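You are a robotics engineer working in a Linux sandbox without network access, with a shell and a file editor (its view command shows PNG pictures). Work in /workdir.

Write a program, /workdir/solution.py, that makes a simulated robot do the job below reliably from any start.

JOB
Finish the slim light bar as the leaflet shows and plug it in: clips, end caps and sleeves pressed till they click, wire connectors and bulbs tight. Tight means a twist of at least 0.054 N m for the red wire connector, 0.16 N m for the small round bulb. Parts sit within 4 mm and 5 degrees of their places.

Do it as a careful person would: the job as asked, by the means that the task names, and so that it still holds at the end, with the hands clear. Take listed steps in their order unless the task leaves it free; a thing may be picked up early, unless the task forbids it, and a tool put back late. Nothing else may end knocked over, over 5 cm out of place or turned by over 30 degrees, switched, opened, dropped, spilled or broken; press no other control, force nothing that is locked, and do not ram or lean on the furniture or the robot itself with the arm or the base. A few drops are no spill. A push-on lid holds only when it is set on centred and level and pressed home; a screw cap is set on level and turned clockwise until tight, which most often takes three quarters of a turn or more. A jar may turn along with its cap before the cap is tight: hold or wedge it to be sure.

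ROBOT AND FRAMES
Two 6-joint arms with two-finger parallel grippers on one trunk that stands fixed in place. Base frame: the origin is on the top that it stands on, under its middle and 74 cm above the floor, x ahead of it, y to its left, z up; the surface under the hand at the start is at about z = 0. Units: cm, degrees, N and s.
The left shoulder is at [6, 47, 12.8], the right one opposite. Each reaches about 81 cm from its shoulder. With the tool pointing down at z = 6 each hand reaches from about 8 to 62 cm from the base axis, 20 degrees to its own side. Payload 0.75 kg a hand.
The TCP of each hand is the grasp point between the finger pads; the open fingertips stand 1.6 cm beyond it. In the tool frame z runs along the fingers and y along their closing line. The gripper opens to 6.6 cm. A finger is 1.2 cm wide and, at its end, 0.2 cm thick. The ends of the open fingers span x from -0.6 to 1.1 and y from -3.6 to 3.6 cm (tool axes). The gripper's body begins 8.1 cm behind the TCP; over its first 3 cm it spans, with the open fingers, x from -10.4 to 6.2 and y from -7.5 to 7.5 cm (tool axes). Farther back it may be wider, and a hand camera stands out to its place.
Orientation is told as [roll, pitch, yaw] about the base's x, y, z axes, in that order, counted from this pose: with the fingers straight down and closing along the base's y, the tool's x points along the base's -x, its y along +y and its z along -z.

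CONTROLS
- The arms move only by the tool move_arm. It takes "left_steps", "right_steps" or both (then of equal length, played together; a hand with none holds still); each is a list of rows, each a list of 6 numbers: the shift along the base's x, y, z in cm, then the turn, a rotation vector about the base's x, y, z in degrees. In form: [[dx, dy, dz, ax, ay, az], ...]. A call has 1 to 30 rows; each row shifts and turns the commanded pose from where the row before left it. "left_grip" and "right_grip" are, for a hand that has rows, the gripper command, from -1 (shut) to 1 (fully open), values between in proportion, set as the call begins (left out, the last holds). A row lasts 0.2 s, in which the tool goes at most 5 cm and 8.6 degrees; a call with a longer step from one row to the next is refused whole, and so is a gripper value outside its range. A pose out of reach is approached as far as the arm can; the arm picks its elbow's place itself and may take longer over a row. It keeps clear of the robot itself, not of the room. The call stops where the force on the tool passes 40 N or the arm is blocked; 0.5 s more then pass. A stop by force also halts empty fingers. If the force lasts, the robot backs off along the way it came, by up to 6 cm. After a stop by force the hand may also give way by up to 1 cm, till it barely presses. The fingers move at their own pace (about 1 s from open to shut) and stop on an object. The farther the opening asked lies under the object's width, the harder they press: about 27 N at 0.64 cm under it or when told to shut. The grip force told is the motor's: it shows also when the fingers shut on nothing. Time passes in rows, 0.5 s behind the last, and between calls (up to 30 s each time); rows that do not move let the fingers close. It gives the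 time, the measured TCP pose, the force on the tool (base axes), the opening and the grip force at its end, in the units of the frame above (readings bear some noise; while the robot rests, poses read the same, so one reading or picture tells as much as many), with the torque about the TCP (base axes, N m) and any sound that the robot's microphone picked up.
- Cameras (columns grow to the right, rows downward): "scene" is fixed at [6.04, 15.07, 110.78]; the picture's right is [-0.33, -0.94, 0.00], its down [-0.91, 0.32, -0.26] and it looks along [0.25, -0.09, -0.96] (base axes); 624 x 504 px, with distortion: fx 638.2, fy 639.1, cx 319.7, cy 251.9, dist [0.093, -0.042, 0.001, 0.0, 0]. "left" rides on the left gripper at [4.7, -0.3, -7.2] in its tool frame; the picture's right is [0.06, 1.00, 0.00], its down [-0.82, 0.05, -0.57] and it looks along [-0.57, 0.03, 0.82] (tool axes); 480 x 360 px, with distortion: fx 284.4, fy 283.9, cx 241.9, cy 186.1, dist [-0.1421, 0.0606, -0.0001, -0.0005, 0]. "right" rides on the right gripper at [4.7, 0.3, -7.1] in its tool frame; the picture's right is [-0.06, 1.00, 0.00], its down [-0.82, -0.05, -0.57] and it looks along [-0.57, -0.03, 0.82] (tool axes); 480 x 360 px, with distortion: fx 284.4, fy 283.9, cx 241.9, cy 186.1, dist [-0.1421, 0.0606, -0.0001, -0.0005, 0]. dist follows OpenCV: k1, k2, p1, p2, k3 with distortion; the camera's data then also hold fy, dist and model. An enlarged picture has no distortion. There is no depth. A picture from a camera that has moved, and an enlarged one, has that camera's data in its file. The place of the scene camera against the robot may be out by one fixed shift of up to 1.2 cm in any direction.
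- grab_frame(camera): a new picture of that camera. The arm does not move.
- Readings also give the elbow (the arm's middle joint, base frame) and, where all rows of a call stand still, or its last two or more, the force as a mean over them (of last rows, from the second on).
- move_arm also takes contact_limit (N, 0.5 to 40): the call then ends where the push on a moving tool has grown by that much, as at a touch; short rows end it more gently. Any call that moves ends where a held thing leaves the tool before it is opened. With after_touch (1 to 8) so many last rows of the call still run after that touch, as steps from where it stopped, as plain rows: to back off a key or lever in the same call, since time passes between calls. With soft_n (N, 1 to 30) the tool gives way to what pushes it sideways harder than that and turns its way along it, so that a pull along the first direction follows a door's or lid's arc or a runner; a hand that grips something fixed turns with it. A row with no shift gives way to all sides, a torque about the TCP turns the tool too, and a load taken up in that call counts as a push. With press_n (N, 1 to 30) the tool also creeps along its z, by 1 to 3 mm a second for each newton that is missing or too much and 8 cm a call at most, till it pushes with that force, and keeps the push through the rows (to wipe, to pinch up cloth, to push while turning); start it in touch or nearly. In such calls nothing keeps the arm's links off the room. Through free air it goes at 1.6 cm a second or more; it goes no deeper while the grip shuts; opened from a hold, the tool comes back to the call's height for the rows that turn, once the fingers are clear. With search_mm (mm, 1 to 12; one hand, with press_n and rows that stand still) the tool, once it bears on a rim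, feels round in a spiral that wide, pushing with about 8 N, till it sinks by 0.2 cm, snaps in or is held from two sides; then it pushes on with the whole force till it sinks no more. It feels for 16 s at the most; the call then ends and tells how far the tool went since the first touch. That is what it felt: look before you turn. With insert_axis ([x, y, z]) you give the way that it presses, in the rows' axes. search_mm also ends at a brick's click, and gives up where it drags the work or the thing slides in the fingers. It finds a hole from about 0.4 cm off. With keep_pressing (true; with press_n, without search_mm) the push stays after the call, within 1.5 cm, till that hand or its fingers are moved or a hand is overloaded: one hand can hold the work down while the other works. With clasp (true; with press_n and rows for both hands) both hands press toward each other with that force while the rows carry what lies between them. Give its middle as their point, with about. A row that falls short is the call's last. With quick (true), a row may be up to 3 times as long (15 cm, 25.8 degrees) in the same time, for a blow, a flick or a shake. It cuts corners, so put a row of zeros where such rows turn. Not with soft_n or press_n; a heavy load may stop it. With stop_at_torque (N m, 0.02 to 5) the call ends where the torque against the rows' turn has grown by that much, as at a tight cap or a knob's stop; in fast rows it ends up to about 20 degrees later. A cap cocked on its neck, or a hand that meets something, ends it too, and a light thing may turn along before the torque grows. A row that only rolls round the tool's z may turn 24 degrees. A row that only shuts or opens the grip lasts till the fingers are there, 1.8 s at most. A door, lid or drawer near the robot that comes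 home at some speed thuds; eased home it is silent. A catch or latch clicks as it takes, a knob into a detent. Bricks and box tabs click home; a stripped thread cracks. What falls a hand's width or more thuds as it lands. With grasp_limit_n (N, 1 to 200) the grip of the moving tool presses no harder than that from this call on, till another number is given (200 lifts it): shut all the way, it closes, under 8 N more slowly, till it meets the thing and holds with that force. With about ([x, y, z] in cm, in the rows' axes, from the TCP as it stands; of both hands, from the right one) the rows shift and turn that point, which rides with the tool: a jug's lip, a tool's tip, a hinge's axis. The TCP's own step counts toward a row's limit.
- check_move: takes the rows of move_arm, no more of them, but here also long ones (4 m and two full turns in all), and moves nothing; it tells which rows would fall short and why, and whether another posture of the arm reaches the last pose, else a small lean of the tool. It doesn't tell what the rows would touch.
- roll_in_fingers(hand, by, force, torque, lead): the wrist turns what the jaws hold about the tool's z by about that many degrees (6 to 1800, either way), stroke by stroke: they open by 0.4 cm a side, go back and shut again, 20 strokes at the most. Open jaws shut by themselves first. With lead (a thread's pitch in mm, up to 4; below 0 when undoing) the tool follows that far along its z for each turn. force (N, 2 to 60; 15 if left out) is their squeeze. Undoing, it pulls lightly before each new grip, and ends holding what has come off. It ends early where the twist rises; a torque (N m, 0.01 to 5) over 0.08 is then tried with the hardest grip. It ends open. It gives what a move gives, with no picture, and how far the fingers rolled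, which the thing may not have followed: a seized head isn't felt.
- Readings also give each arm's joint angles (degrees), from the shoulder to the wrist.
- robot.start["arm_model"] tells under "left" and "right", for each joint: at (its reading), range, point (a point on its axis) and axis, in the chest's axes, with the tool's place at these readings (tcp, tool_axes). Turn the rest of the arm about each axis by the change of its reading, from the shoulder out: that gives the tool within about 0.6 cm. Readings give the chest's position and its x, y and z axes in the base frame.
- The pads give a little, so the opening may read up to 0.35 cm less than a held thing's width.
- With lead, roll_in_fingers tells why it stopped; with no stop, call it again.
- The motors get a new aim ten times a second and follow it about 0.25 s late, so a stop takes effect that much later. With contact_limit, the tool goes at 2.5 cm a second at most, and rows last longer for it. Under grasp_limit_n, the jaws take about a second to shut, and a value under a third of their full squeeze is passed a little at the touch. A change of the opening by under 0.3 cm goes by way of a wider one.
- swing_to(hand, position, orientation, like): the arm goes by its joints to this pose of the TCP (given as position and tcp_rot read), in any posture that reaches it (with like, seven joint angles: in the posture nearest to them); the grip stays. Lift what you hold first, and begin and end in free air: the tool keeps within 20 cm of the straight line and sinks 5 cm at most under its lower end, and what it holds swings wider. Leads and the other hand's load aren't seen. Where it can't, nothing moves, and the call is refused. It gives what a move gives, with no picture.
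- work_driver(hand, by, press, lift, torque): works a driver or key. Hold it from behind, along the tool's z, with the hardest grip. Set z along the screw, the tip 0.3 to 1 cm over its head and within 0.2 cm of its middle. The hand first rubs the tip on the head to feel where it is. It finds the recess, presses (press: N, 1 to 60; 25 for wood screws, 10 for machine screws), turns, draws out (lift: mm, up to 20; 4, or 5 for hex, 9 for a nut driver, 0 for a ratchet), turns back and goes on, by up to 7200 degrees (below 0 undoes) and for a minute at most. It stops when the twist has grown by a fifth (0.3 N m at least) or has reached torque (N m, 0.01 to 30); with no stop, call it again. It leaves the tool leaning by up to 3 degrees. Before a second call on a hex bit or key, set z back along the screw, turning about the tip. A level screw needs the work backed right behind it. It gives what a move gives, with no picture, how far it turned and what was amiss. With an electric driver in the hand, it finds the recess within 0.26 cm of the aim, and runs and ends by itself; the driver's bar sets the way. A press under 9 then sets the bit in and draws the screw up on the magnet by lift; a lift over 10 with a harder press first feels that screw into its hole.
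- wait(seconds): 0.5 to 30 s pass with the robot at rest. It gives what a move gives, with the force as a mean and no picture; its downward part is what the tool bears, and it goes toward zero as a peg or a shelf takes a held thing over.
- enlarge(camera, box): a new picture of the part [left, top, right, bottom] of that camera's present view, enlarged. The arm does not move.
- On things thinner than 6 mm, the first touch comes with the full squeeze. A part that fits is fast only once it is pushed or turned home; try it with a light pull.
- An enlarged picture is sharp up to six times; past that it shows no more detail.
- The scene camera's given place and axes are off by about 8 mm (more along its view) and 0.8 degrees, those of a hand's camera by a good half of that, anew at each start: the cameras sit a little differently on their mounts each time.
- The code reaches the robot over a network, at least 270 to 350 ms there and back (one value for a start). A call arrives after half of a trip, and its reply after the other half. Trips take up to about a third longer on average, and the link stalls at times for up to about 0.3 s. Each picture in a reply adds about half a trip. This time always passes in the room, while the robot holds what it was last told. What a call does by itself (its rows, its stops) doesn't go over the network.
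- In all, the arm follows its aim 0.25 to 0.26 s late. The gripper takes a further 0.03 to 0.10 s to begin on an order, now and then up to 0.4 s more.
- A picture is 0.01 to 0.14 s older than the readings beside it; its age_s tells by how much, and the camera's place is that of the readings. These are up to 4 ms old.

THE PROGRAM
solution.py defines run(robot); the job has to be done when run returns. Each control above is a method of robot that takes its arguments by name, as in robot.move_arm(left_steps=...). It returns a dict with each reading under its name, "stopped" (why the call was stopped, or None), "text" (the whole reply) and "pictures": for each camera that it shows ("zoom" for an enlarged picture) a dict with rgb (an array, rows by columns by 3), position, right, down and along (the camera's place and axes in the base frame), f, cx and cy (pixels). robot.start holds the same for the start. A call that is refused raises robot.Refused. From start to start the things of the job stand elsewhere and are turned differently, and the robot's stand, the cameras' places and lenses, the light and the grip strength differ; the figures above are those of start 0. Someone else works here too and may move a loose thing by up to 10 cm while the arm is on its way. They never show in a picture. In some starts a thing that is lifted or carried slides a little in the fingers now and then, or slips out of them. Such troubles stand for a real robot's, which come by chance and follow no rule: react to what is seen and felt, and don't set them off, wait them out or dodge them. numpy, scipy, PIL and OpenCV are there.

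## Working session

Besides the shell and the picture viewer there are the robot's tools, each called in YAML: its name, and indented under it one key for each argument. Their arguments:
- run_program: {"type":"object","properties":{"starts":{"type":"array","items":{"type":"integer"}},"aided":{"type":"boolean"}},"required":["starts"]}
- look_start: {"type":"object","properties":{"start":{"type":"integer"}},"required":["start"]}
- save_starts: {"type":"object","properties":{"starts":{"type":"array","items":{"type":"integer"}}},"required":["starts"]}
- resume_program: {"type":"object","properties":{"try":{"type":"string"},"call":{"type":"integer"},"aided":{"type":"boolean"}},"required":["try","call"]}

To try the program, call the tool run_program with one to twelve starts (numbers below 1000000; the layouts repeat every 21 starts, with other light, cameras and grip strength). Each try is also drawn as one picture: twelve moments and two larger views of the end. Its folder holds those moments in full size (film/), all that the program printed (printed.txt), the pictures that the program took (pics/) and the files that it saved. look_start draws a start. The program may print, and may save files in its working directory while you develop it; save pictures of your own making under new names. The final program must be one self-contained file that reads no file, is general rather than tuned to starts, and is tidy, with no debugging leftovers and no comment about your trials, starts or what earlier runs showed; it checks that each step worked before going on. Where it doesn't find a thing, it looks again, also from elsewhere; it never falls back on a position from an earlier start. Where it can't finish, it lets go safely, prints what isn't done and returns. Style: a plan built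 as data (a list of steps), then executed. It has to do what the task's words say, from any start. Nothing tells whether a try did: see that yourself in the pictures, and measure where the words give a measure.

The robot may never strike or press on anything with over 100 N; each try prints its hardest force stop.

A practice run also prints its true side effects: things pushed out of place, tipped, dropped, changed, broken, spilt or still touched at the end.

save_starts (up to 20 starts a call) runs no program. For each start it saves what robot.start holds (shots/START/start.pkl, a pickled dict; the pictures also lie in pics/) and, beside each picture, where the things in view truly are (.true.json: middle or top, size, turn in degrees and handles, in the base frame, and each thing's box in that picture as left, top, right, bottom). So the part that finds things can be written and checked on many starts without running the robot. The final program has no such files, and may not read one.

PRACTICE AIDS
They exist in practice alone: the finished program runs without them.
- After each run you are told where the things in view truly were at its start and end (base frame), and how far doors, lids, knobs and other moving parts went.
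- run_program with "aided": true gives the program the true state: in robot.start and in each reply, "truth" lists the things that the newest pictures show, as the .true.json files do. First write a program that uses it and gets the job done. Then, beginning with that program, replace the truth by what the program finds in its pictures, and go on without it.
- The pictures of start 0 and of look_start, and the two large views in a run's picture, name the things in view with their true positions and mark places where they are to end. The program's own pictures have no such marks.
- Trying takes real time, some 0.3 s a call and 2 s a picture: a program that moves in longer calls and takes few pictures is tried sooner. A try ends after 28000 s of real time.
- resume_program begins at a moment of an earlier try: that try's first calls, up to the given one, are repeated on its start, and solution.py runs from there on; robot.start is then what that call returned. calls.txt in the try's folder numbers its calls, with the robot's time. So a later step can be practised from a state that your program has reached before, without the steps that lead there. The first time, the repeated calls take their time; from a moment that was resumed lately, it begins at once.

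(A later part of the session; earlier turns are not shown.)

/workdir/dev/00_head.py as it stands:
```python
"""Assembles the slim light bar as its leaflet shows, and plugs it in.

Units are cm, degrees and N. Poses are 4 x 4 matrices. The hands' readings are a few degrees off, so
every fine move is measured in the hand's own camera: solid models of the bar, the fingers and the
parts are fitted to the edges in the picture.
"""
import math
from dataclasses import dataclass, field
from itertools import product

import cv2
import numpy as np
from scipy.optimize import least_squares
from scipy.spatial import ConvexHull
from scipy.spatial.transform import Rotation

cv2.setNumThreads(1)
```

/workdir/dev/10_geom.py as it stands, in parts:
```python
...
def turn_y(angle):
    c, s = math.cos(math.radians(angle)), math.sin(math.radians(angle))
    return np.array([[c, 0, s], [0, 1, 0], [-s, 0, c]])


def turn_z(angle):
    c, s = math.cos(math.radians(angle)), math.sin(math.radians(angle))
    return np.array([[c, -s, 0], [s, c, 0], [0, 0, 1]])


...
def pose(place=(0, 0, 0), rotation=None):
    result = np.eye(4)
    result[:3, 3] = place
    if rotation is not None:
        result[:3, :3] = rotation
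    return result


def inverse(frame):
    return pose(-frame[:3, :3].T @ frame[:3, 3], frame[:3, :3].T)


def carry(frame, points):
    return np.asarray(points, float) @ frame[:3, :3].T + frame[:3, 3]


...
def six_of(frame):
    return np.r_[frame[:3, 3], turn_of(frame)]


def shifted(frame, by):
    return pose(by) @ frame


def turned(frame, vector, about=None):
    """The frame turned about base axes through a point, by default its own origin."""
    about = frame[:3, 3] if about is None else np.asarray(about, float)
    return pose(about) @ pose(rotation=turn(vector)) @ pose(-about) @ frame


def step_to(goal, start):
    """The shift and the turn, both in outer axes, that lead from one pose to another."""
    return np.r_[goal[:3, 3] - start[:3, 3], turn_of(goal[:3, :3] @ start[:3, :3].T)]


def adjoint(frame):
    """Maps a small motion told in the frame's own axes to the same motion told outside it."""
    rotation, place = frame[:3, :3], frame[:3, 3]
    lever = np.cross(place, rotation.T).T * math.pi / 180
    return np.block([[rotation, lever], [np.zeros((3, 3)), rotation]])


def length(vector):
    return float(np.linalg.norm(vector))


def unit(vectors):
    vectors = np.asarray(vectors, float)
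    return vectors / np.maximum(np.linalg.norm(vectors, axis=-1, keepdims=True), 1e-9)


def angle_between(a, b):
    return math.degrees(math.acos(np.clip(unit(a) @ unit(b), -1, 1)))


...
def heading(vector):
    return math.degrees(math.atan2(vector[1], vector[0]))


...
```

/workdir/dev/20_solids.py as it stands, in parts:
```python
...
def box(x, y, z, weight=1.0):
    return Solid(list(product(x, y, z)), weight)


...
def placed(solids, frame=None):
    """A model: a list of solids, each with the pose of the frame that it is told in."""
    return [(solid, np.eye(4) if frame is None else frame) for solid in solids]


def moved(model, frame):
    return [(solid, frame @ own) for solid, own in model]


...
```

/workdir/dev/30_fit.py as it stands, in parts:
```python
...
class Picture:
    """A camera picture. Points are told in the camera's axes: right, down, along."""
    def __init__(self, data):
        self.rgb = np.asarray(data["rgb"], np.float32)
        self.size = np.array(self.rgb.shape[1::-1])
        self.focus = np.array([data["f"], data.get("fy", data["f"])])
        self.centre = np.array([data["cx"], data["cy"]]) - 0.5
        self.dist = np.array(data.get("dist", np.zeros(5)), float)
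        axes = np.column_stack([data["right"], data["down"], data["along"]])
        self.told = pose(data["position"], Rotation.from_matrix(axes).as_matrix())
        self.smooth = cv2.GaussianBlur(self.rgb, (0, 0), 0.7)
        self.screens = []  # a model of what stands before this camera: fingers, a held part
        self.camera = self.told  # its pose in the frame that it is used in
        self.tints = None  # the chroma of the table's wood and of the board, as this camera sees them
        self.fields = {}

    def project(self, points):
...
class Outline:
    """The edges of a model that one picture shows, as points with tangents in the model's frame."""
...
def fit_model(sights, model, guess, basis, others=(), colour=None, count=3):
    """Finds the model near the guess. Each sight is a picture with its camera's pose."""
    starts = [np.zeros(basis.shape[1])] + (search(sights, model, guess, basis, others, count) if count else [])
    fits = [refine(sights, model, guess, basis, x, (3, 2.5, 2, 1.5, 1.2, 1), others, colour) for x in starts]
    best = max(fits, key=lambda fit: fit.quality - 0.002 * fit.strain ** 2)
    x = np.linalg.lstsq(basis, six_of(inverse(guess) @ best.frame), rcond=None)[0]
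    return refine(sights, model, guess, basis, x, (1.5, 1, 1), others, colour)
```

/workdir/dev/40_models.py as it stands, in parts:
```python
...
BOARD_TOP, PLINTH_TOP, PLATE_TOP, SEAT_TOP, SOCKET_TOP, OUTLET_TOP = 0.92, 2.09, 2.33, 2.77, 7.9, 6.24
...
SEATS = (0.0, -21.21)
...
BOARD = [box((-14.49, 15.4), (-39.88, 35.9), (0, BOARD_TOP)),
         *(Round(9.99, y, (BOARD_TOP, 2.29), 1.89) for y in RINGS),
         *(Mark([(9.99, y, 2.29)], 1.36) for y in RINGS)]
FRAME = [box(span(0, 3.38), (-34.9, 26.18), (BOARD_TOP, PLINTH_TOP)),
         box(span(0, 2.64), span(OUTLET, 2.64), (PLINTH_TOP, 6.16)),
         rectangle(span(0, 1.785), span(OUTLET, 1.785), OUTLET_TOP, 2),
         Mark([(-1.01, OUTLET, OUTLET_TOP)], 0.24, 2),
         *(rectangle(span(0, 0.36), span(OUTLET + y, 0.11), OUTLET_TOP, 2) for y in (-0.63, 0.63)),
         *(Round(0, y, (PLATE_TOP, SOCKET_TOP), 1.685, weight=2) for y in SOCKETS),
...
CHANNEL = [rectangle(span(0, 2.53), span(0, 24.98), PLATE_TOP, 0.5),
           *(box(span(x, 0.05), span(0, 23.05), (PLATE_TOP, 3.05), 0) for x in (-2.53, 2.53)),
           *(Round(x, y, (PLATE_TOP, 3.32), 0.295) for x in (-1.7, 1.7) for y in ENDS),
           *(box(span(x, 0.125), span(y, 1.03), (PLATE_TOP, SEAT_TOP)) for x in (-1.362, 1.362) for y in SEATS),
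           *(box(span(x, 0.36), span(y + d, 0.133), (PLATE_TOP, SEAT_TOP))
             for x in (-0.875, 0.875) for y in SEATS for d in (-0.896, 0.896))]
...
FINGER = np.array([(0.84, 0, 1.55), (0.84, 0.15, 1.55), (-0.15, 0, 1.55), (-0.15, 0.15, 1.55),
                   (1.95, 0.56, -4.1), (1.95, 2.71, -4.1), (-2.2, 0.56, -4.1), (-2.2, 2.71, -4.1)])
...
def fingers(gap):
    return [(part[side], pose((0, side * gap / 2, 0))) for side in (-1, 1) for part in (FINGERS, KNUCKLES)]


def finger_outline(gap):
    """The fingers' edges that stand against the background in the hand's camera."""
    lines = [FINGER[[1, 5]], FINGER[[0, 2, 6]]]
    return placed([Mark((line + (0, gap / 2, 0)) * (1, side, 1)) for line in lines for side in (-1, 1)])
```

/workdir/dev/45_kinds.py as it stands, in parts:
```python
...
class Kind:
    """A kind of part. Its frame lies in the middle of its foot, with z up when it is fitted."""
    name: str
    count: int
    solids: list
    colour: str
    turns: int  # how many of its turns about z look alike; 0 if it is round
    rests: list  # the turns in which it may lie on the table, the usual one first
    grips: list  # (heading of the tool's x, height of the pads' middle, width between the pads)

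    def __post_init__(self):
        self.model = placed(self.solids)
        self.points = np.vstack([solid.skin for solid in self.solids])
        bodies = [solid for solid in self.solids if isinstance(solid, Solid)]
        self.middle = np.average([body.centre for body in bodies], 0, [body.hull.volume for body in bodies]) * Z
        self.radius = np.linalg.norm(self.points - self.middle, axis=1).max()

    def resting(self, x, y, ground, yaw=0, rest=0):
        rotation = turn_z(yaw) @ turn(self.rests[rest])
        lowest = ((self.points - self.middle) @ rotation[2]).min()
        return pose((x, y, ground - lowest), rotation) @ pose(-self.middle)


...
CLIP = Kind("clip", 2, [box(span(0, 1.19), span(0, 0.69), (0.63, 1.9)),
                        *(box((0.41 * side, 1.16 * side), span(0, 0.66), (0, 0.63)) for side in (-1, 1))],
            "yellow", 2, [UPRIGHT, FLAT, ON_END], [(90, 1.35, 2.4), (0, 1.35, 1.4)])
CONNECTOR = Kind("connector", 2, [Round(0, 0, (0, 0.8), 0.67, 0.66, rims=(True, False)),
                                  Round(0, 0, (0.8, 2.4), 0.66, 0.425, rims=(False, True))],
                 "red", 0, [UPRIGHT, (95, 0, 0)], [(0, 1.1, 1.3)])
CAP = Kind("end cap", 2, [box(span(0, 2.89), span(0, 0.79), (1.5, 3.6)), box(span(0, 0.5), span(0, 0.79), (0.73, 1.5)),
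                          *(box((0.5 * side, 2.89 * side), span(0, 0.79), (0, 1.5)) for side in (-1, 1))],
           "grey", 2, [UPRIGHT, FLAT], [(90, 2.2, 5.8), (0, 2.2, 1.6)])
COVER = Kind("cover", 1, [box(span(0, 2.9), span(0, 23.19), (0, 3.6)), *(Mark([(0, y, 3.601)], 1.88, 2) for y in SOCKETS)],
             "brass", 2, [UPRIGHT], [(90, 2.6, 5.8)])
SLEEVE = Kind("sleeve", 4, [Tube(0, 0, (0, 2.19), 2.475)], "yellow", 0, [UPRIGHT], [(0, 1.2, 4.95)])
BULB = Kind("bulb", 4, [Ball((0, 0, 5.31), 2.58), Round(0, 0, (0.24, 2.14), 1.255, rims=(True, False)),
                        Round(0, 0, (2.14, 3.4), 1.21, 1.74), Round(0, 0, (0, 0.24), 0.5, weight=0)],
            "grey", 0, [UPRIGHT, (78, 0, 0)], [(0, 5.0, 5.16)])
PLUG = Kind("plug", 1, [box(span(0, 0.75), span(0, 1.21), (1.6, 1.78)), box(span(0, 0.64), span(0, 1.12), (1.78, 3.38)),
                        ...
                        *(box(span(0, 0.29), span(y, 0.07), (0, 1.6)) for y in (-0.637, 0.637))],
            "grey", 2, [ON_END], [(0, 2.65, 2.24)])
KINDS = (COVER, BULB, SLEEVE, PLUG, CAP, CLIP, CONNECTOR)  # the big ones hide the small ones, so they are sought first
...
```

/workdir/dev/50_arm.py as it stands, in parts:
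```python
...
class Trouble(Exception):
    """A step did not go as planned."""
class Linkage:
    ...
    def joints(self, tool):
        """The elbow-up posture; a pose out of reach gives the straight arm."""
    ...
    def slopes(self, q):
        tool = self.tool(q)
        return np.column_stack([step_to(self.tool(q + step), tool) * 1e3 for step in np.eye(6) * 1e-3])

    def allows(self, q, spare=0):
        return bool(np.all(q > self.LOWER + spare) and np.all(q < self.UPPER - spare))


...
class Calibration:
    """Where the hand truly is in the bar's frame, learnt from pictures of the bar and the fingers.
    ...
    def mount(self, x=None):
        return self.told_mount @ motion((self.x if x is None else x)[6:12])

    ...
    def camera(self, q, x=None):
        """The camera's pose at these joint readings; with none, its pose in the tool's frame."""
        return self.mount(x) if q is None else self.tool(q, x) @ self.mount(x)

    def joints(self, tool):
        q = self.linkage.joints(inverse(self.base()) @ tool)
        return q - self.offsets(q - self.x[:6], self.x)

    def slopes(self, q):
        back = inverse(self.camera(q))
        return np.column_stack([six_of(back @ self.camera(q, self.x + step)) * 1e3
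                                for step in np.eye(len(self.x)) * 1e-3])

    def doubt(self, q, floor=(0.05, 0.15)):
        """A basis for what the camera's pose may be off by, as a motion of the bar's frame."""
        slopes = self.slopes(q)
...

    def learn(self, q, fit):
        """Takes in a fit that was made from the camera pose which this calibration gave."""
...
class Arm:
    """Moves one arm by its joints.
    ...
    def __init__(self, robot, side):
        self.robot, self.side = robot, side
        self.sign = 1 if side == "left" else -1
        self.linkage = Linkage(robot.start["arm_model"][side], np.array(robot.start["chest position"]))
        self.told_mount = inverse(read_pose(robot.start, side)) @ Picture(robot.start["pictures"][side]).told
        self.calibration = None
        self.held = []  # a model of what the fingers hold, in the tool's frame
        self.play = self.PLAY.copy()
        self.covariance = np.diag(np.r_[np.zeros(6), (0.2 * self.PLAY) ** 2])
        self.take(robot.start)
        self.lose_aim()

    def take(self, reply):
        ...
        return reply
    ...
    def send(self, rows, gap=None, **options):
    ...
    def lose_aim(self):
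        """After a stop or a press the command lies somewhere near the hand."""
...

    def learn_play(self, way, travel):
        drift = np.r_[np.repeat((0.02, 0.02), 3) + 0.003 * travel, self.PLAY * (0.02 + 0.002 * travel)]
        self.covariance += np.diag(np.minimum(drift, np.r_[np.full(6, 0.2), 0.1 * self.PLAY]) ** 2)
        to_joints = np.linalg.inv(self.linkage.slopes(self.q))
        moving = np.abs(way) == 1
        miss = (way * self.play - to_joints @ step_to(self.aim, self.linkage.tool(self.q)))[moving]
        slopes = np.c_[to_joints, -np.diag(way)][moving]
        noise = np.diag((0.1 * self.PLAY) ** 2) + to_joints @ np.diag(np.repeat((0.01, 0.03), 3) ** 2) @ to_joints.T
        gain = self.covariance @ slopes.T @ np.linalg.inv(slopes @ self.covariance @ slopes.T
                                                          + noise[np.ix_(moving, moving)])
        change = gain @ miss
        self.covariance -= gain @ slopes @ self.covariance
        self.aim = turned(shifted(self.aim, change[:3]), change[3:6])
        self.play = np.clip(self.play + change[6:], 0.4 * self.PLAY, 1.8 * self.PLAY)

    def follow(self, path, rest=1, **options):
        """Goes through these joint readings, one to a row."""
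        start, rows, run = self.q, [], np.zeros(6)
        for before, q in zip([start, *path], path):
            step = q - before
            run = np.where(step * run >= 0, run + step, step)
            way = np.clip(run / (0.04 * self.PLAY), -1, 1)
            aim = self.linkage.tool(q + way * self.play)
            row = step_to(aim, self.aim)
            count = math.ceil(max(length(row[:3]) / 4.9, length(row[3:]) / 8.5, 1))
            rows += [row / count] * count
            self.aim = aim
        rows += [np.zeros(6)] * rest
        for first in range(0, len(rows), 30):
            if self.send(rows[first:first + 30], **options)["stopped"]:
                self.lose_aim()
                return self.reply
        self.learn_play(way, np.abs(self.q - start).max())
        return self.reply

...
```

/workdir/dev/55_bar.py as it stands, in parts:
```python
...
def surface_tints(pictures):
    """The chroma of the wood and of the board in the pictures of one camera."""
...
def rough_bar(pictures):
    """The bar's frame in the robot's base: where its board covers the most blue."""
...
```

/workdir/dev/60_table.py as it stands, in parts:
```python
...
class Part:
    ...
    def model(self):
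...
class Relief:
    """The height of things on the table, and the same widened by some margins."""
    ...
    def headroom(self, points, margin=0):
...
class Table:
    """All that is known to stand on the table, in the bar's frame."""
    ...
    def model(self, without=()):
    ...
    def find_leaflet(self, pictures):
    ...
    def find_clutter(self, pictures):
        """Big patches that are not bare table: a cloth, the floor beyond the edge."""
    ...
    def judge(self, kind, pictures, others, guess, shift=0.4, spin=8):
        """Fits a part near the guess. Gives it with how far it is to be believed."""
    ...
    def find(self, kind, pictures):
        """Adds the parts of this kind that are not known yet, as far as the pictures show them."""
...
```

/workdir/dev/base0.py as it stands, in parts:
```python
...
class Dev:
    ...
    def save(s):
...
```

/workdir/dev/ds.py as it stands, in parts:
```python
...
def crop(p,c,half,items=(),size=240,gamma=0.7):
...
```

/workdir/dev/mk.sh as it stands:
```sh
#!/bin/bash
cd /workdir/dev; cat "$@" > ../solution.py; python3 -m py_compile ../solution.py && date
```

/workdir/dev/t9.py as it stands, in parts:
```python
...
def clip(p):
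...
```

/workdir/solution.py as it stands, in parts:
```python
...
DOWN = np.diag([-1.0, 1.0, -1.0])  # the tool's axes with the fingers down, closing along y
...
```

View /workdir/pics/a.png

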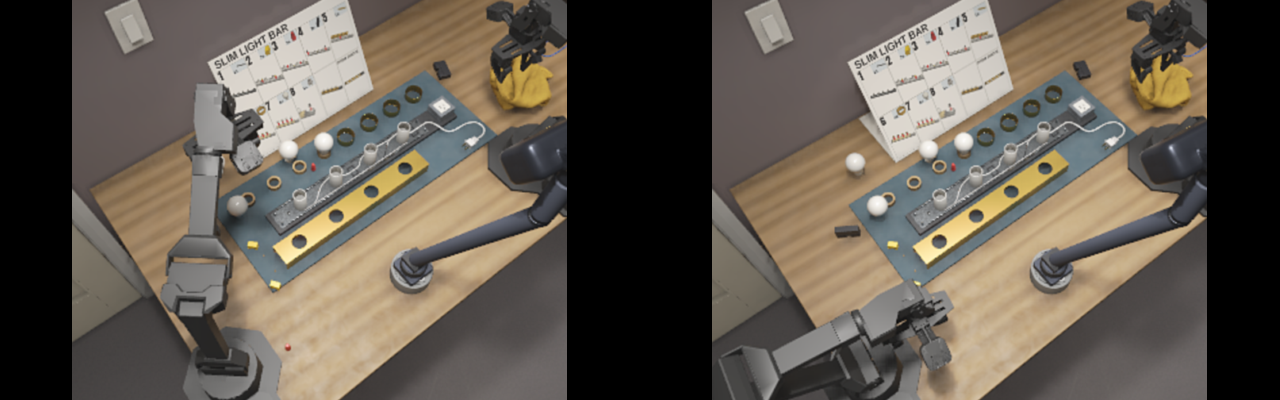

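```bash
cd /workdir/dev; python3 - <<'E'
s=open('00_head.py').read()
s=s.replace("from itertools import product","from functools import lru_cache\nfrom itertools import product")
open('00_head.py','w').write(s)

s=open('40_models.py').read()
s+='''

BODY = np.vstack([solid.skin for solid in (box((-3.6, 3.6), (-7.5, 7.5), (-11.1, -8.1)),
                                           box((-10.4, 6.2), (-3.2, 3.2), (-13, -8.1)),
                                           box((-4, 4), (-4, 4), (-23, -11)))])


@lru_cache(maxsize=50)
def hand_points(gap):
    return np.vstack([BODY] + [carry(frame, solid.skin) for solid, frame in fingers(gap)])
'''
open('40_models.py','w').write(s)

s=open('45_kinds.py').read()
s=s.replace("grips: list  # (heading of the tool's x, height of the pads' middle, width between the pads)",
"grips: list  # (heading of the tool's x, height of the touch, width there, the touch's z in the tool's frame)")
s=s.replace("[(90, 1.35, 2.4), (0, 1.35, 1.4)]","[(90, 1.35, 2.4, 0.95), (0, 1.35, 1.4, 0.95)]")
s=s.replace("[(0, 1.1, 1.3)]","[(0, 0.9, 1.3, 0.9)]")
s=s.replace("[(90, 2.2, 5.8), (0, 2.2, 1.6)]","[(0, 2.4, 1.6, 0.3), (90, 2.4, 5.8, 0.3)]")
s=s.replace("[(90, 2.6, 5.8)]","[(90, 2.3, 5.8, 0.3)]")
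s=s.replace("[(0, 1.2, 4.95)]","[(0, 1.3, 4.95, 0.7)]")
s=s.replace("[(0, 5.0, 5.16)]","[(0, 5.31, 5.16, 0.3)]")
s=s.replace("[(0, 2.65, 2.24)]","[(0, 2.65, 2.24, 1.0)]")
open('45_kinds.py','w').write(s)

s=open('50_arm.py').read()
old=s[s.index("    def follow(self"):]
new='''    def follow(self, path, rest=1, fine=False, **options):
        """Goes through these joint readings, one to a row. A fine move first takes up the play, and
        at its end lets it go again, or the joints would creep on."""
        start, rows, run = self.q, [], np.zeros(6)

        def aim_at(q):
            aim = self.linkage.tool(q)
            row = step_to(aim, self.aim)
            count = math.ceil(max(length(row[:3]) / 4.9, length(row[3:]) / 8.5, 1))
            rows.extend([row / count] * count)
            self.aim = aim

        for before, q in zip([start, *path], path):
            step = q - before
            run = np.where(step * run >= 0, run + step, step)
            way = np.clip(run / (0.02 * self.PLAY), -1, 1)
            if fine and not rows:
                aim_at(start + 0.9 * way * self.play)
            aim_at(q + way * self.play)
        rows += [np.zeros(6)] * rest
        loaded = self.aim
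        if fine:
            aim_at(path[-1])
        for first in range(0, len(rows), 30):
            if self.send(rows[first:first + 30], **options)["stopped"]:
                self.lose_aim()
                return self.reply
        self.learn_play(way, np.abs(self.q - start).max(), loaded)
        return self.reply

    def line(self, tool, step=3.0, start=None):
        """Joint readings along a straight line, from the present pose unless another is given."""
        start = self.tool if start is None else start
        way = step_to(tool, start)
        count = math.ceil(max(length(way[:3]) / step, length(way[3:]) / 8, 1))
        return [self.joints(turned(shifted(start, way[:3] * k / count), way[3:] * k / count))
                for k in range(1, count + 1)]

    def settle(self, tool, within=(0.04, 0.04, 0.1), about=(0, 0, 0), tries=5):
        """Corrects the pose till a point of the tool lies within these bounds of its place."""
        for _ in range(tries):
            miss = carry(tool, about) - carry(self.tool, about)
            if length(step_to(tool, self.tool)[3:]) > 0.5 or length(miss) > 0.6:
                self.follow(self.line(tool, 1.5), 3, True)
            elif np.any(np.abs(miss) > within):
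                shift = self.calibration.base()[:3, :3].T @ np.where(np.abs(miss) > np.divide(within, 2), miss, 0)
                self.follow([self.q + np.r_[np.linalg.solve(self.linkage.slopes(self.q)[:3, :3], shift), 0, 0, 0]], 3, True)
            else:
                break
            LOG("   settle", miss, "->", carry(tool, about) - carry(self.tool, about), step_to(tool, self.tool)[3:])
        return carry(tool, about) - carry(self.tool, about)

    def grip(self, gap, **options):
        return self.send([np.zeros(6)], gap, **options)

    def look(self, box=None):
        """A picture from the hand's camera."""
        if box is None:
            picture = Picture(self.robot.grab_frame(camera=self.side)["pictures"][self.side])
        else:
            picture = Picture(self.robot.enlarge(camera=self.side, box=[int(v) for v in box])["pictures"]["zoom"])
        if box is None:
            self.q = self.linkage.joints(picture.told @ inverse(self.told_mount))
        picture.q, picture.tints = self.q, self.tints
        if self.calibration:
            picture.camera = self.calibration.camera(self.q)
            picture.screens = moved(fingers(self.gap) + self.load(), inverse(self.calibration.mount()))
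        return picture

    def load(self):
        """A model of what the fingers hold, in the tool's frame."""
        return moved(self.part.kind.model, self.hold) if self.part else []

    def points(self):
        points = hand_points(round(self.gap, 1))
        return np.vstack([points, carry(self.hold, self.part.kind.points)]) if self.part else points
'''
s=s.replace(old,new)
s=s.replace('''        self.held = []  # a model of what the fingers hold, in the tool's frame
''','''        self.tints = None
        self.part, self.hold = None, None  # what the fingers hold, and its pose in the tool's frame
''')
s=s.replace("def learn_play(self, way, travel):","def learn_play(self, way, travel, aim):")
s=s.replace("to_joints @ step_to(self.aim, self.linkage.tool(self.q)))[moving]","to_joints @ step_to(aim, self.linkage.tool(self.q)))[moving]")
open('50_arm.py','w').write(s)
E
cat > 65_grasp.py <<'E'


# ---------------------------------------------------------------- choosing grasps and ways

def backed(tool, distance):
    return tool @ pose((0, 0, -distance))


def within_reach(arm, tool, bend=30):
    """The pose, drawn toward the shoulder as far as the arm needs to reach it with its elbow bent."""
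    inward = unit((carry(arm.calibration.base(), arm.linkage.shoulder) - tool[:3, 3]) * (1, 1, 0))
    for _ in range(60):
        if arm.joints(tool)[2] > bend:
            break
        tool = shifted(tool, 0.5 * inward)
    return tool


@dataclass
class Grasp:
    frame: np.ndarray  # the tool's pose in the part's frame
    width: float
    cost: float

    @property
    def opening(self):
        return round(min(self.width + 1.2, Arm.OPEN), 1)


def grasps(kind):
    """All ways to hold a part: leaning about the closing line, and less deep where the table is in the way."""
    for rank, (yaw, height, width, depth) in enumerate(kind.grips):
        for lean, back in product(range(-70, 71, 10), (0, 0.3, 0.6)):
            frame = pose((0, 0, height), turn_z(yaw) @ turn_y(lean) @ DOWN)
            yield Grasp(backed(frame, depth + back), width, 0.5 * rank + abs(lean) / 15 + 3 * back)


def spins(kind, frame, free=False):
    """The poses of a part that look like this one; if free, all its turns about its z."""
    return [frame @ pose(rotation=turn_z(yaw)) for yaw in range(0, 360, 15 if free or not kind.turns else 360 // kind.turns)]


def effort(arm, relief, tool, gap, rise):
    """How awkward a pose is for the hand, which must also be able to rise from it; inf if it won't do."""
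    tilt, roll = angle_between(tool[:3, 2], -Z), abs(math.degrees(math.asin(tool[2, 1])))
    if tilt > 65 or roll > 30:
        return math.inf
    cost = (tilt / 40) ** 2 + (roll / 10) ** 2
    for pose_, weight in ((tool, 1), (shifted(tool, rise * Z), 0.3)):
        q = arm.joints(pose_)
        if not arm.linkage.allows(q, 3):
            return math.inf
        cost += weight * ((max(55 - q[2], 0) / 12) ** 2 + abs(q[5]) / 300 + max(q[2] - 150, 0) / 10)
    points = carry(tool, hand_points(gap))
    for margin, penalty in ((1.2, 0), (0.6, 0.5), (0.3, 2), (0, 8)):
        if relief.headroom(points, margin) > 0.15:
            return cost + penalty
    return math.inf


def best_pose(arm, relief, grasp, frames, rise):
    """Of these poses of a part, the one that the hand holds most easily: (effort, pose)."""
    return min(((effort(arm, relief, frame @ grasp.frame, grasp.opening, rise), frame) for frame in frames),
               key=lambda item: item[0])


@dataclass
class Carry:
    """One arm takes a part from one pose to another."""
    cost: float
    arm: Arm = None
    grasp: Grasp = None
    start: np.ndarray = None
    end: np.ndarray = None


def best_carry(arms, relief, kind, starts, ends, rise):
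    best = Carry(math.inf)
    for grasp, arm in product(sorted(grasps(kind), key=lambda grasp: grasp.cost), arms):
        if grasp.cost < best.cost:
            taking, start = best_pose(arm, relief, grasp, starts, 3)
            if grasp.cost + taking < best.cost:
                giving, end = best_pose(arm, relief, grasp, ends, rise)
                best = min(best, Carry(grasp.cost + taking + giving, arm, grasp, start, end), key=lambda c: c.cost)
    return best


def eased(start, end, linkage):
    """Joint readings from one posture to another, gathering and losing speed gently."""
    distance = length(linkage.tool(end)[:3, 3] - linkage.tool(start)[:3, 3])
    count = int(max(np.abs(end - start).max() / 5.2, distance / 3)) + 2
    return [start + (end - start) * (0.5 - 0.5 * math.cos(math.pi * k / count)) for k in range(1, count + 1)]


def way_to(arm, relief, goal):
    """Joint readings that take the hand to the goal, rising as far as the things between need."""
    start, points, best = arm.tool, arm.points(), (-math.inf, None)
    low = min(start[2, 3], goal[2, 3])
    for height in [-math.inf, *np.arange(low + 2, low + 24, 2)]:
        a, b = (end if height <= end[2, 3] else within_reach(arm, shifted(end, (height - end[2, 3]) * Z))
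                for end in (start, goal))
        middle = eased(arm.joints(a), arm.joints(b), arm.linkage)
        ends = [arm.line(a, 2.5) if a is not start else [], arm.line(goal, 2.5, b) if b is not goal else []]
        room = min([relief.headroom(carry(arm.calibration.tool(q), points), 2) - 1.5 for q in middle]
                   + [relief.headroom(carry(arm.calibration.tool(q), points), 0.3) + 0.5 for q in ends[0][1:] + ends[1]])
        best = max(best, (room, ends[0] + middle + ends[1]), key=lambda item: item[0])
        if room > 0:
            break
    return best[1]
E
cat > 70_job.py <<'E'


# ---------------------------------------------------------------- looking, picking up and putting down

BAR = placed(BOARD + FRAME + CHANNEL)
VIEWS = [(44, 32, 34, 60), (40, 32, 30, 30), (40, 24, 34, 0), (36, 20, 34, -135), (36, 20, 30, -165), (32, 24, 34, -180)]
PARK = (20, 45, 24, 0)


def view_pose(arm, x, y, z, yaw):
    """A pose with the fingers down, in the robot's base; mirrored for the right arm."""
    return pose((x, arm.sign * y, z), turn_z(arm.sign * yaw) @ DOWN)


class Worker:
    def __init__(self, robot):
        self.arms = [Arm(robot, side) for side in ("left", "right")]
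        self.table = None
        self.pictures = []

    def swing(self, arm, view):
        arm.follow(eased(arm.q, arm.linkage.joints(view_pose(arm, *view)), arm.linkage))

    def survey(self):
        """Looks over the table with both hands, finds the bar and learns where each hand truly is."""
        sets = {}
        self.swing(self.arms[0], PARK)
        for arm in self.arms[::-1]:
            sets[arm] = []
            for view in VIEWS:
                self.swing(arm, view)
                sets[arm].append(arm.look())
            if arm is self.arms[1]:
                self.swing(arm, PARK)
        self.pictures = [picture for pictures in sets.values() for picture in pictures]
        base = inverse(rough_bar(self.pictures))
        for arm, pictures in sets.items():
            self.calibrate(arm, pictures, base)
        self.table = Table(self.arms[0].calibration.base(), [arm.linkage.shoulder for arm in self.arms])
        self.table.find_leaflet(self.pictures)
        self.table.find_clutter(self.pictures)
        for kind in KINDS:
            self.table.find(kind, self.pictures)

    def calibrate(self, arm, pictures, base):
        known = arm.calibration = Calibration(arm.linkage, arm.told_mount, base)
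        known.learn(None, fit_model([(picture, known.mount()) for picture in pictures], finger_outline(arm.gap),
                                    np.eye(4), known.doubt(None)))
        for picture in pictures:
            picture.screens = moved(fingers(arm.gap), inverse(known.mount()))
        for picture in sorted(pictures, key=lambda p: -Outline(p, BAR, inverse(known.camera(p.q))).weights.sum()):
            fit = fit_model([(picture, known.camera(picture.q))], BAR, np.eye(4), known.doubt(picture.q))
            LOG("   bar %.2f/%.0f/%.1f" % (fit.quality, fit.support, fit.strain))
            if fit.quality > 0.5 and fit.support > 40 and (fit.strain < 2.5 or len(known.records) < 3):
                known.learn(picture.q, fit)
        if len(known.records) < 3:
            raise Trouble("the bar was not found")
        for picture in pictures:
            picture.camera = known.camera(picture.q)
        arm.tints = surface_tints(pictures)
        for picture in pictures:
            picture.tints = arm.tints

    def observe(self, arm):
        """A picture. What it shows of the bar goes into the calibration and sets the camera's pose."""
        picture = arm.look()
        known, things = arm.calibration, self.table.things()
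        fit = fit_model([(picture, picture.camera)], BAR, np.eye(4), known.doubt(arm.q, (0.08, 0.25)), things, count=0)
        LOG("   bar %.2f/%.0f/%.1f" % (fit.quality, fit.support, fit.strain),
            step_to(inverse(fit.frame) @ arm.tool, arm.tool))
        if fit.quality > 0.45 and fit.support > 40:
            known.learn(arm.q, fit)
            picture.camera = known.camera(arm.q)
        return picture

    def travel(self, arm, goal, gap=None):
        for other in self.arms:
            parked = other.calibration.base() @ view_pose(other, *PARK)
            if other is not arm and length(other.tool[:3, 3] - parked[:3, 3]) > 8:
                other.follow(way_to(other, Relief(self.table.model()), parked))
        reply = arm.follow(way_to(arm, Relief(self.table.model()), goal), gap=gap)
        if reply["stopped"]:
            raise Trouble("stopped on the way: " + reply["stopped"])

    def sight(self, arm, part, ways=True):
        """Finds the part anew in a close picture."""
        picture = self.observe(arm)
        others = self.table.model([part])[1:]
        seen = self.table.judge(part.kind, [picture], others, part.frame)
        LOG("   sight %.2f" % seen.trust, step_to(seen.frame, part.frame), TRUTH(self, part, seen.frame))
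        if seen.trust < 0.4:
            raise Trouble("lost sight of the " + part.kind.name)
        part.frame, part.trust = seen.frame, seen.trust

    def feel(self, arm, spread=(0.12, 0.04, 0.12, 1, 2, 1)):
        """Measures how the part lies in the fingers."""
        picture, kind = arm.look(), arm.part.kind
        picture.screens = moved(fingers(arm.gap), inverse(arm.calibration.mount()))
        basis = adjoint(inverse(arm.hold)) @ np.diag(spread)
        fit = fit_model([(picture, arm.calibration.mount())], kind.model, arm.hold, basis, count=0)
        LOG("   feel %.2f/%.0f/%.1f" % (fit.quality, fit.support, fit.strain), step_to(fit.frame, arm.hold),
            TRUTH(self, arm.part, arm.tool @ fit.frame))
        arm.hold = fit.frame

    def pick(self, part, plan):
        arm, grasp = plan.arm, plan.grasp
        spin = inverse(part.frame) @ plan.start
        part.frame = plan.start
        self.travel(arm, within_reach(arm, backed(part.frame @ grasp.frame, 8)), Arm.OPEN)
        self.sight(arm, part)
        top = carry(part.frame, part.kind.points)[:, 2].max()
        tool = part.frame @ grasp.frame
        above = (top + 0.4 - carry(tool, FINGER[:4])[:, 2].min()) / -tool[2, 2]
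        arm.follow(arm.line(backed(tool, above), 1.5), 3, True)
        self.sight(arm, part)
        tool = part.frame @ grasp.frame
        arm.grip(grasp.opening)
        arm.settle(backed(tool, above), (0.15, 0.15, 0.3))
        arm.follow(arm.line(tool, 1.0), 3, True)
        arm.settle(tool, (0.06, 0.06, 0.08))
        arm.hold = inverse(arm.tool) @ part.frame
        arm.grip(0)
        LOG("   gripped", arm.gap, arm.reply[arm.side + "_grasp_force"], step_to(tool, arm.tool))
        if not -0.45 < arm.gap - grasp.width < 0.25:
            raise Trouble("missed the " + part.kind.name)
        arm.part, part.state = part, "held"
        arm.hold = shifted(arm.hold, -carry(arm.hold, part.kind.middle)[1] * Y)
        arm.follow(arm.line(shifted(arm.tool, 3 * Z), 1.5))

    def poise(self, arm, goal, height):
        """Brings the held part to stand just so high over its place."""
        self.travel(arm, shifted(goal, (height + 1.5) * Z) @ inverse(arm.hold))
        self.observe(arm)
        self.feel(arm)
        arm.follow(arm.line(shifted(goal, (height + 0.4) * Z) @ inverse(arm.hold), 1.0), 3, True)
        self.observe(arm)
        self.feel(arm)
        arm.settle(shifted(goal, height * Z) @ inverse(arm.hold), about=arm.hold[:3, 3])

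    def release(self, arm, state, width):
        part = arm.part
        part.frame, part.state, arm.part = arm.tool @ arm.hold, state, None
        arm.grip(min(width + 0.9, Arm.OPEN))
        arm.follow(arm.line(backed(arm.tool, 4), 1.5), 1, True)
E
cat > devrun.py <<'E'


# ---- development harness
import pickle, time, os, copy, io, sys
np.set_printoptions(precision=2, suppress=True, linewidth=200)
DEV={}
def LOG(*a):
    r=DEV.get('robot'); print(*a,file=DEV.setdefault('f',open('log.txt','a')) if r else sys.stdout,flush=True) if not r else print('%d %.0fs'%(r.n,r.t),*a,file=DEV.setdefault('f',None) or DEV.__setitem__('f',open('log.txt','w')) or DEV['f'],flush=True)
def TRUTH(w,part,frame):
    r=DEV['robot']
    if not r.truth: return ''
    if 'origin' not in DEV:
        p=[t for t in r.start['truth'] if 'plug' in t['name']]
        if not p: return ''
        DEV['origin']=np.array(p[0]['centre'][:2]+[0])+(12.2,31.4,0)
    tt=[t for t in r.truth if part.kind.name in t['name'] and 'centre' in t]
    if not tt: return 'no truth'
    c=carry(frame,(0,0,part.kind.points[:,2].max()/2))+DEV['origin']
    t=min(tt,key=lambda t:length(c-t['centre']))
    return 'true-est %s yaw %.1f/%.1f tilt %.1f/%.1f'%(t['centre']-c,t.get('yaw',0),heading(frame[:,0]),t.get('tilt',0),angle_between(frame[:3,2],Z))
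class Logged:
    def __init__(s, robot):
        s._r=robot; s.start=robot.start; s.Refused=robot.Refused; s.n=0; s.t=0; s.truth=robot.start.get('truth'); DEV['robot']=s
    def __getattr__(s, name):
        f=getattr(s._r,name)
        def call(**kw):
            r=f(**kw); s.n+=1; s.t=r.get('t',s.t)
            if 'truth' in r: s.truth=r['truth']
            odd={k:v for k,v in r.items() if not k.startswith(('left','right','chest')) and k not in('t','text','pictures','truth') and v is not None}
            if odd: LOG('      >>',name,odd)
            return r
        return call
SHARED={k.name:k for k in KINDS}
class P(pickle.Pickler):
    def persistent_id(s,o):
        if isinstance(o,Kind): return o.name
        if isinstance(o,Logged): return 'robot'
        if isinstance(o,type) and o.__name__ in globals() and globals()[o.__name__] is o: return 'class '+o.__name__
class U(pickle.Unpickler):
    def persistent_load(s,i): return DEV.get('robot') if i=='robot' else globals()[i[6:]] if i.startswith('class ') else SHARED[i]
def checkpoint(w,name):
    r=DEV['robot']
    for p in w.pictures: p.fields={}
    with open('cp_%s.pkl'%name,'wb') as f: P(f).dump((w,r.n,DEV.get('origin')))
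    print('checkpoint',name,'call',r.n,'t',r.t)
def restore(path):
    w,n,o=U(open(path,'rb')).load(); r=DEV.get('robot')
    if o is not None: DEV['origin']=o
    if r:
        r.n=n
        for a in w.arms:
            if a.side+'_position' in r.start: a.take(r.start)
    return w
E
cat > e7.py <<'E'
def run(robot):
    robot=Logged(robot); w=Worker(robot); w.survey()
    for p in w.table.parts: LOG(p.kind.name,'%.2f'%p.trust,p.middle)
    part=w.table.of(CLIP,'loose')[0]; goal=pose((0,SEATS[0],PLATE_TOP))
    plan=best_carry(w.arms,Relief(w.table.model([part])),CLIP,spins(CLIP,part.frame),spins(CLIP,goal),2)
    LOG('plan',plan.cost,plan.arm.side,six_of(plan.grasp.frame))
    w.pick(part,plan); arm=plan.arm
    w.poise(arm,plan.end,0.6); arm.grip(0)
    checkpoint(w,'a')
    for f in (5,10,20):
        r=arm.send([np.zeros(6)]*3,press_n=f); print(r['text']); LOG('press',f,step_to(arm.tool@arm.hold,plan.end))
    arm.lose_aim(); w.release(arm,'fitted',2.4); w.sight(arm,part)
E
sed -i 's/^for _f in sorted.*/&\nexec(compile(open("\/workdir\/dev\/devrun.py").read(),"devrun.py","exec"))/' dv.py
python3 - <<'E'
s=open('/workdir/dev/devrun.py').read()
a=s.index("def LOG"); b=s.index("def TRUTH")
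s=s[:a]+'''def LOG(*a):
    r=DEV.get('robot')
    if not r: return print(*a)
    if 'f' not in DEV: DEV['f']=open('log.txt','w')
    print('%d %.0fs'%(r.n,r.t),*a,file=DEV['f'],flush=True)
'''+s[b:]
open('/workdir/dev/devrun.py','w').write(s)
E
./mk.sh [0-9]*.py devrun.py e7.py
```

```text
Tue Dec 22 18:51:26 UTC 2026
```

run_program:
  starts: [0]
  aided: true

```text
start 0: the program crashed; ended at 140 s after 59 calls; force stops 0; side effects: none; picture: runs/011_start0/film.png
truly, at the start (base frame, cm): brass cover middle [22.2, 0.8, 2.2], turned 91.0 degrees; yellow cord clip middle [18.5, 34.2, 1.0], turned 158.0 degrees; red wire connector middle [15.9, 13.4, 1.2], turned -175.0 degrees; black end cap middle [42.7, 33.4, 2.7], turned 101.0 degrees; yellow cord clip middle [30.3, 26.0, 1.9], turned -90.0 degrees; red wire connector middle [29.8, 23.0, 2.1], turned 94.0 degrees; brass sleeve middle [48.2, -7.4, 2.0], turned -109.0 degrees; small round bulb middle [43.3, 40.5, 4.0], turned -109.0 degrees; brass sleeve middle [45.8, -15.2, 2.0], turned -90.0 degrees; small round bulb middle [48.0, 23.2, 4.9], turned -160.0 degrees; brass sleeve middle [45.8, -23.5, 2.0], turned -90.0 degrees; small round bulb middle [46.7, 14.3, 4.9], turned 106.0 degrees; brass sleeve middle [45.8, -31.8, 2.0], turned -90.0 degrees; small round bulb middle [49.2, 5.2, 4.9], turned -11.0 degrees; light bar plug middle [23.6, -32.9, 1.7], turned 180.0 degrees; light bar kit board middle [36.3, -3.5, 1.2], turned -90.0 degrees
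truly, at the end (base frame, cm): brass cover middle [22.2, 0.8, 2.2], turned 91.0 degrees; red wire connector middle [15.9, 13.4, 1.2], turned -175.0 degrees; black end cap middle [42.7, 33.4, 2.7], turned 101.0 degrees; yellow cord clip middle [35.7, -4.3, 3.3], turned 25.0 degrees; black end cap middle [50.4, -37.6, 2.7], turned 65.0 degrees; brass sleeve middle [48.2, -7.4, 2.0], turned -109.0 degrees; small round bulb middle [43.3, 40.5, 4.0], turned -109.0 degrees; brass sleeve middle [45.8, -15.2, 2.0], turned -90.0 degrees; small round bulb middle [48.0, 23.2, 4.9], turned -160.0 degrees; brass sleeve middle [45.8, -23.5, 2.0], turned -90.0 degrees; small round bulb middle [46.7, 14.3, 4.9], turned 106.0 degrees; brass sleeve middle [45.8, -31.8, 2.0], turned -90.0 degrees; small round bulb middle [49.2, 5.2, 4.9], turned -11.0 degrees; light bar plug middle [23.6, -32.9, 1.7], turned 180.0 degrees; light bar kit board middle [36.3, -3.5, 1.2], turned -90.0 degrees; slim light bar middle [35.8, -5.9, 4.4], turned -90.0 degrees
t_finger_gap: 6.6
right_grasp_force: 0.0
right_joint angles: [8.1, -42.6, 0.0, 122.1, -0.7, 100.2, 8.2]
right_elbow: [-9.96, -49.38, 38.81]
left joints allow a turn about the tool's z of: [140.0, -210.0]
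chest position: [-0.01, 0.01, 12.79]
chest axes: [[1.0, 0.0, 0.0], [0.0, 1.0, 0.0], [0.0, 0.0, 1.0]]
t: 133.7
left_position: [35.89, -1.86, 5.51]
left_tcp_rot: [-0.2, -12.8, -89.0]
left_force: [-0.7, 2.4, 9.7]
left_mean force: [1.81, -1.36, 6.64]
left_ft_torque: [0.31, 0.21, -0.08]
left_finger_gap: 2.26
left_grasp_force: 26.6
left_joint angles: [56.1, 41.2, 0.0, 61.2, 7.6, 67.1, -35.3]
left_elbow: [19.48, 26.98, 31.48]
right_position: [19.61, -45.31, 24.41]
right_tcp_rot: [-0.6, -0.5, -0.2]
right_force: [-0.5, 0.9, 0.5]
right_mean force: [0.4, 0.1, 0.31]
right_ft_torque: [-0.03, -0.02, 0.02]
right_finger_gap: 6.6
right_grasp_force: 0.0
right_joint angles: [8.1, -42.6, 0.0, 122.1, -0.7, 100.2, 8.2]
right_elbow: [-9.61, -49.01, 39.16]
left joints allow a turn about the tool's z of: [140.0, -210.0]
chest position: [-0.01, 0.01, 12.79]
chest axes: [[1.0, 0.0, 0.0001], [0.0, 1.0, 0.0], [-0.0001, 0.0, 1.0]]
t: 135.1
left_position: [35.99, -2.14, 5.51]
left_tcp_rot: [0.3, -13.5, -89.1]
left_force: [-2.8, 8.4, 21.0]
left_mean force: [-1.45, 5.0, 16.94]
left_ft_torque: [0.6, 0.34, -0.04]
left_finger_gap: 2.26
left_grasp_force: 27.4
left_joint angles: [56.2, 41.2, 0.0, 61.3, 7.6, 66.1, -35.3]
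left_elbow: [19.62, 26.8, 31.33]
right_position: [19.61, -45.31, 24.41]
right_tcp_rot: [-0.6, -0.5, -0.2]
right_force: [0.4, -0.9, 0.3]
right_mean force: [0.35, 0.24, 0.23]
right_ft_torque: [0.02, 0.03, -0.01]
right_finger_gap: 6.6
right_grasp_force: 0.0
right_joint angles: [8.1, -42.6, 0.0, 122.1, -0.7, 100.2, 8.2]
right_elbow: [-9.61, -49.01, 39.16]
left joints allow a turn about the tool's z of: [140.0, -210.0]
chest position: [-0.01, 0.01, 12.79]
chest axes: [[1.0, 0.0, 0.0002], [0.0, 1.0, 0.0], [-0.0002, 0.0, 1.0]]
Traceback (most recent call last):
  File "solution.py", line 1414, in run
    arm.lose_aim(); w.release(arm,'fitted',2.4); w.sight(arm,part)
                                                 ~~~~~~~^^^^^^^^^^
  File "solution.py", line 1294, in sight
    raise Trouble("lost sight of the " + part.kind.name)
<run_path>.Trouble: lost sight of the clip
```

```bash
cd /workdir/runs/011_start0; cat log.txt; head -30 printed.txt; ls pics; tail -25 calls.txt | cut -c1-200
```

```text
3 7s       >> grab_frame {'taken': ''}
5 10s       >> grab_frame {'taken': ''}
7 13s       >> grab_frame {'taken': ''}
9 20s       >> grab_frame {'taken': ''}
11 23s       >> grab_frame {'taken': ''}
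13 26s       >> grab_frame {'taken': ''}
17 40s       >> grab_frame {'taken': ''}
19 43s       >> grab_frame {'taken': ''}
21 46s       >> grab_frame {'taken': ''}
23 53s       >> grab_frame {'taken': ''}
25 56s       >> grab_frame {'taken': ''}
27 58s       >> grab_frame {'taken': ''}
27 58s    bar 0.72/653/1.5
27 58s    bar 0.70/459/1.1
27 58s    bar 0.66/313/0.8
27 58s    bar 0.72/393/1.8
27 58s    bar 0.60/148/3.0
27 58s    bar 0.70/154/4.2
27 58s    bar 0.72/451/0.9
27 58s    bar 0.72/338/0.7
27 58s    bar 0.78/265/1.0
27 58s    bar 0.69/234/0.4
27 58s    bar 0.80/95/0.5
27 58s    bar 0.76/27/0.7
27 58s cover 0.92 [-13.64   2.28   2.22]
27 58s bulb 0.75 [12.22 24.74  5.47]
27 58s bulb 0.69 [10.93 15.81  5.47]
27 58s bulb 0.67 [ 7.58 42.06  4.55]
27 58s bulb 0.66 [13.43  6.72  5.48]
27 58s sleeve 0.84 [12.41 -5.91  1.98]
27 58s sleeve 0.79 [  9.97 -22.     2.01]
27 58s sleeve 0.79 [  9.96 -13.69   2.02]
27 58s sleeve 0.78 [ 10.01 -30.27   2.01]
27 58s plug 0.64 [-12.19 -31.9    1.67]
27 58s end cap 0.65 [ 14.74 -36.04   2.61]
27 58s end cap 0.60 [ 6.88 34.84  2.77]
27 58s clip 0.78 [-5.49 27.5   1.96]
27 58s clip 0.73 [-17.28  35.63   1.03]
27 58s connector 0.79 [-19.99  14.79   1.09]
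27 58s connector 0.65 [-5.99 24.48  2.01]
27 58s plan 2.616822051478873 left [  -0.     -0.22    2.58 -122.05  122.05   10.68]
29 85s       >> grab_frame {'taken': ''}
29 85s    bar 0.74/648/1.4 [-0.05 -0.09  0.06  0.09 -0.27 -0.17]
29 85s    sight 0.73 [-0.02  0.01 -0.01  0.05  0.04  2.34] true-est [ 0.01 -0.01  0.04] yaw -90.0/-179.3 tilt 0.0/0.2
31 89s       >> grab_frame {'taken': ''}
31 89s    bar 0.78/236/1.0 [-0.03  0.06  0.05 -0.05  0.12 -0.01]
31 89s    sight 0.60 [-0.01  0.02 -0.   -0.05  0.   -0.69] true-est [ 0.02 -0.03  0.05] yaw -90.0/-180.0 tilt 0.0/0.1
33 94s    settle [ 0.47 -0.23  0.65] -> [ 0.14 -0.19  0.35] [-0.34 -0.34  0.21]
34 96s    settle [ 0.14 -0.19  0.35] -> [ 0.15 -0.04  0.12] [-0.14 -0.33  0.01]
35 98s    settle [ 0.15 -0.04  0.12] -> [ 0.09 -0.14  0.39] [-0.34 -0.73 -0.22]
36 100s    settle [ 0.09 -0.14  0.39] -> [-0.    0.01  0.06] [-0.34 -0.13 -0.13]
38 104s    settle [ 0.09 -0.02  0.02] -> [ 0.05 -0.06  0.13] [-0.13 -0.34  0.13]
39 106s    settle [ 0.05 -0.06  0.13] -> [-0.05  0.05  0.03] [ 0.17 -0.04 -0.02]
40 108s    gripped 2.26 27.1 [-0.03  0.02  0.03 -0.03 -0.04 -0.02]
43 115s       >> grab_frame {'taken': ''}
43 115s    bar 0.78/518/1.1 [ 0.03  0.05 -0.04 -0.13 -0.14 -0.05]
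44 115s       >> grab_frame {'taken': ''}
44 115s    feel 0.75/50/0.5 [ 0.04 -0.02  0.04  0.15  0.5  -0.04] true-est [-0.03  0.05  0.08] yaw -90.0/180.0 tilt 1.0/1.2
46 118s       >> grab_frame {'taken': ''}
46 118s    bar 0.76/482/0.5 [-0.01 -0.02 -0.01 -0.04 -0.08 -0.03]
47 118s       >> grab_frame {'taken': ''}
47 118s    feel 0.80/53/0.3 [ 0.01  0.    0.   -0.02  0.47  0.08] true-est [0.04 0.02 0.11] yaw -90.0/-180.0 tilt 0.0/1.0
48 121s    settle [0.05 0.   0.39] -> [ 0.01 -0.09  0.53] [-0.34 -0.27 -0.2 ]
49 123s    settle [ 0.01 -0.09  0.53] -> [-0.02  0.    0.23] [-0.04 -0.07 -0.24]
50 125s    settle [-0.02  0.    0.23] -> [ 0.07 -0.12  0.31] [-0.14 -0.17 -0.21]
51 127s    settle [ 0.07 -0.12  0.31] -> [ 0.06  0.05 -0.01] [ 0.16 -0.17 -0.22]
52 130s    settle [ 0.06  0.05 -0.01] -> [0.16 0.   0.04] [ 0.16 -0.36 -0.28]
54 132s press 5 [ 0.01 -0.18  0.58 -0.66 -0.04  0.35]
55 134s press 10 [ 0.17 -0.49  0.36 -1.26 -0.44  0.42]
56 135s press 20 [ 0.29 -0.81  0.37 -1.95 -0.93  0.42]
59 139s       >> grab_frame {'taken': ''}
59 139s    bar 0.74/557/0.4 [-0.01 -0.   -0.03  0.   -0.04 -0.  ]
59 139s    sight -0.03 [-0.97 -0.91  0.02 -0.01  0.01  0.83] true-est [ 0.6  -1.12 -0.36] yaw 25.0/-178.7 tilt 96.0/2.2
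checkpoint a call 53 t 130.7
t: 132.2
left_position: [35.75, -1.57, 5.73]
left_tcp_rot: [-0.6, -12.2, -89.0]
left_force: [5.3, -5.4, 3.2]
left_mean force: [3.85, -5.14, 2.0]
left_ft_torque: [0.26, 0.25, -0.03]
left_finger_gap: 2.26
left_grasp_force: 27.1
left_joint angles: [56.1, 41.0, 0.0, 61.1, 7.6, 68.2, -35.3]
left_elbow: [19.48, 27.14, 31.58]
right_position: [19.61, -45.31, 24.41]
right_tcp_rot: [-0.6, -0.5, -0.2]
right_force: [-0.1, -0.3, 0.5]
right_mean force: [0.29, -0.13, -0.21]
right_ft_torque: [-0.02, 0.0, -0.02]
right_finger_gap: 6.6
right_grasp_force: 0.0
right_joint angles: [8.1, -42.6, 0.0, 122.1, -0.7, 100.2, 8.2]
right_elbow: [-9.96, -49.38, 38.81]
left joints allow a turn about the tool's z of: [140.0, -210.0]
chest position: [-0.01, 0.01, 12.79]
chest axes: [[1.0, 0.0, 0.0], [0.0, 1.0, 0.0], [0.0, 0.0, 1.0]]
t: 133.7
left_position: [35.89, -1.86, 5.51]
left_tcp_rot: [-0.2, -12.8, -89.0]
left_force: [-0.7, 2.4, 9.7]
left_mean force: [1.81, -1.36, 6.64]
left_ft_torque: [0.31, 0.21, -0.08]
left_finger_gap: 2.26
000_left.json
000_left.png
000_right.json
000_right.png
000_scene.json
000_scene.png
004_right.json
004_right.png
006_right.json
006_right.png
009_right.json
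009_right.png
012_right.json
012_right.png
014_right.json
014_right.png
017_right.json
017_right.png
023_left.json
023_left.png
025_left.json
025_left.png
028_left.json
028_left.png
031_left.json
031_left.png
033_left.json
033_left.png
036_left.json
036_left.png
039_left.json
039_left.png
041_left.json
041_left.png
057_left.json
057_left.png
058_left.json
058_left.png
060_left.json
060_left.png
061_left.json
061_left.png
076_left.json
076_left.png
35 97.7 s move_arm
36 99.8 s move_arm
37 102.0 s move_arm
38 104.2 s move_arm
39 106.4 s move_arm
40 107.8 s move_arm
41 109.3 s move_arm
42 114.6 s move_arm
43 115.0 s grab_frame
44 115.7 s grab_frame
45 117.9 s move_arm
46 118.3 s grab_frame
47 118.9 s grab_frame
48 121.2 s move_arm
49 123.3 s move_arm
50 125.3 s move_arm
51 127.4 s move_arm
52 129.6 s move_arm
53 130.7 s move_arm
54 132.2 s move_arm
55 133.7 s move_arm
56 135.1 s move_arm
57 137.3 s move_arm
58 139.4 s move_arm
59 139.7 s grab_frame
```

```bash
cd /workdir/runs/011_start0; python3 - <<'E'
from PIL import Image
ims=[Image.open('pics/%s_left.png'%x).convert('RGB') for x in ('039','041','057','060','076')]
W=Image.new('RGB',(1440,720))
for i,im in enumerate(ims): W.paste(im,(i%3*480,i//3*360))
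W.paste(ims[3].crop((160,100,320,220)).resize((480,360),Image.BICUBIC),(960,360))
W.save('/workdir/pics/a.png')
E
```

```text
(no output)
```

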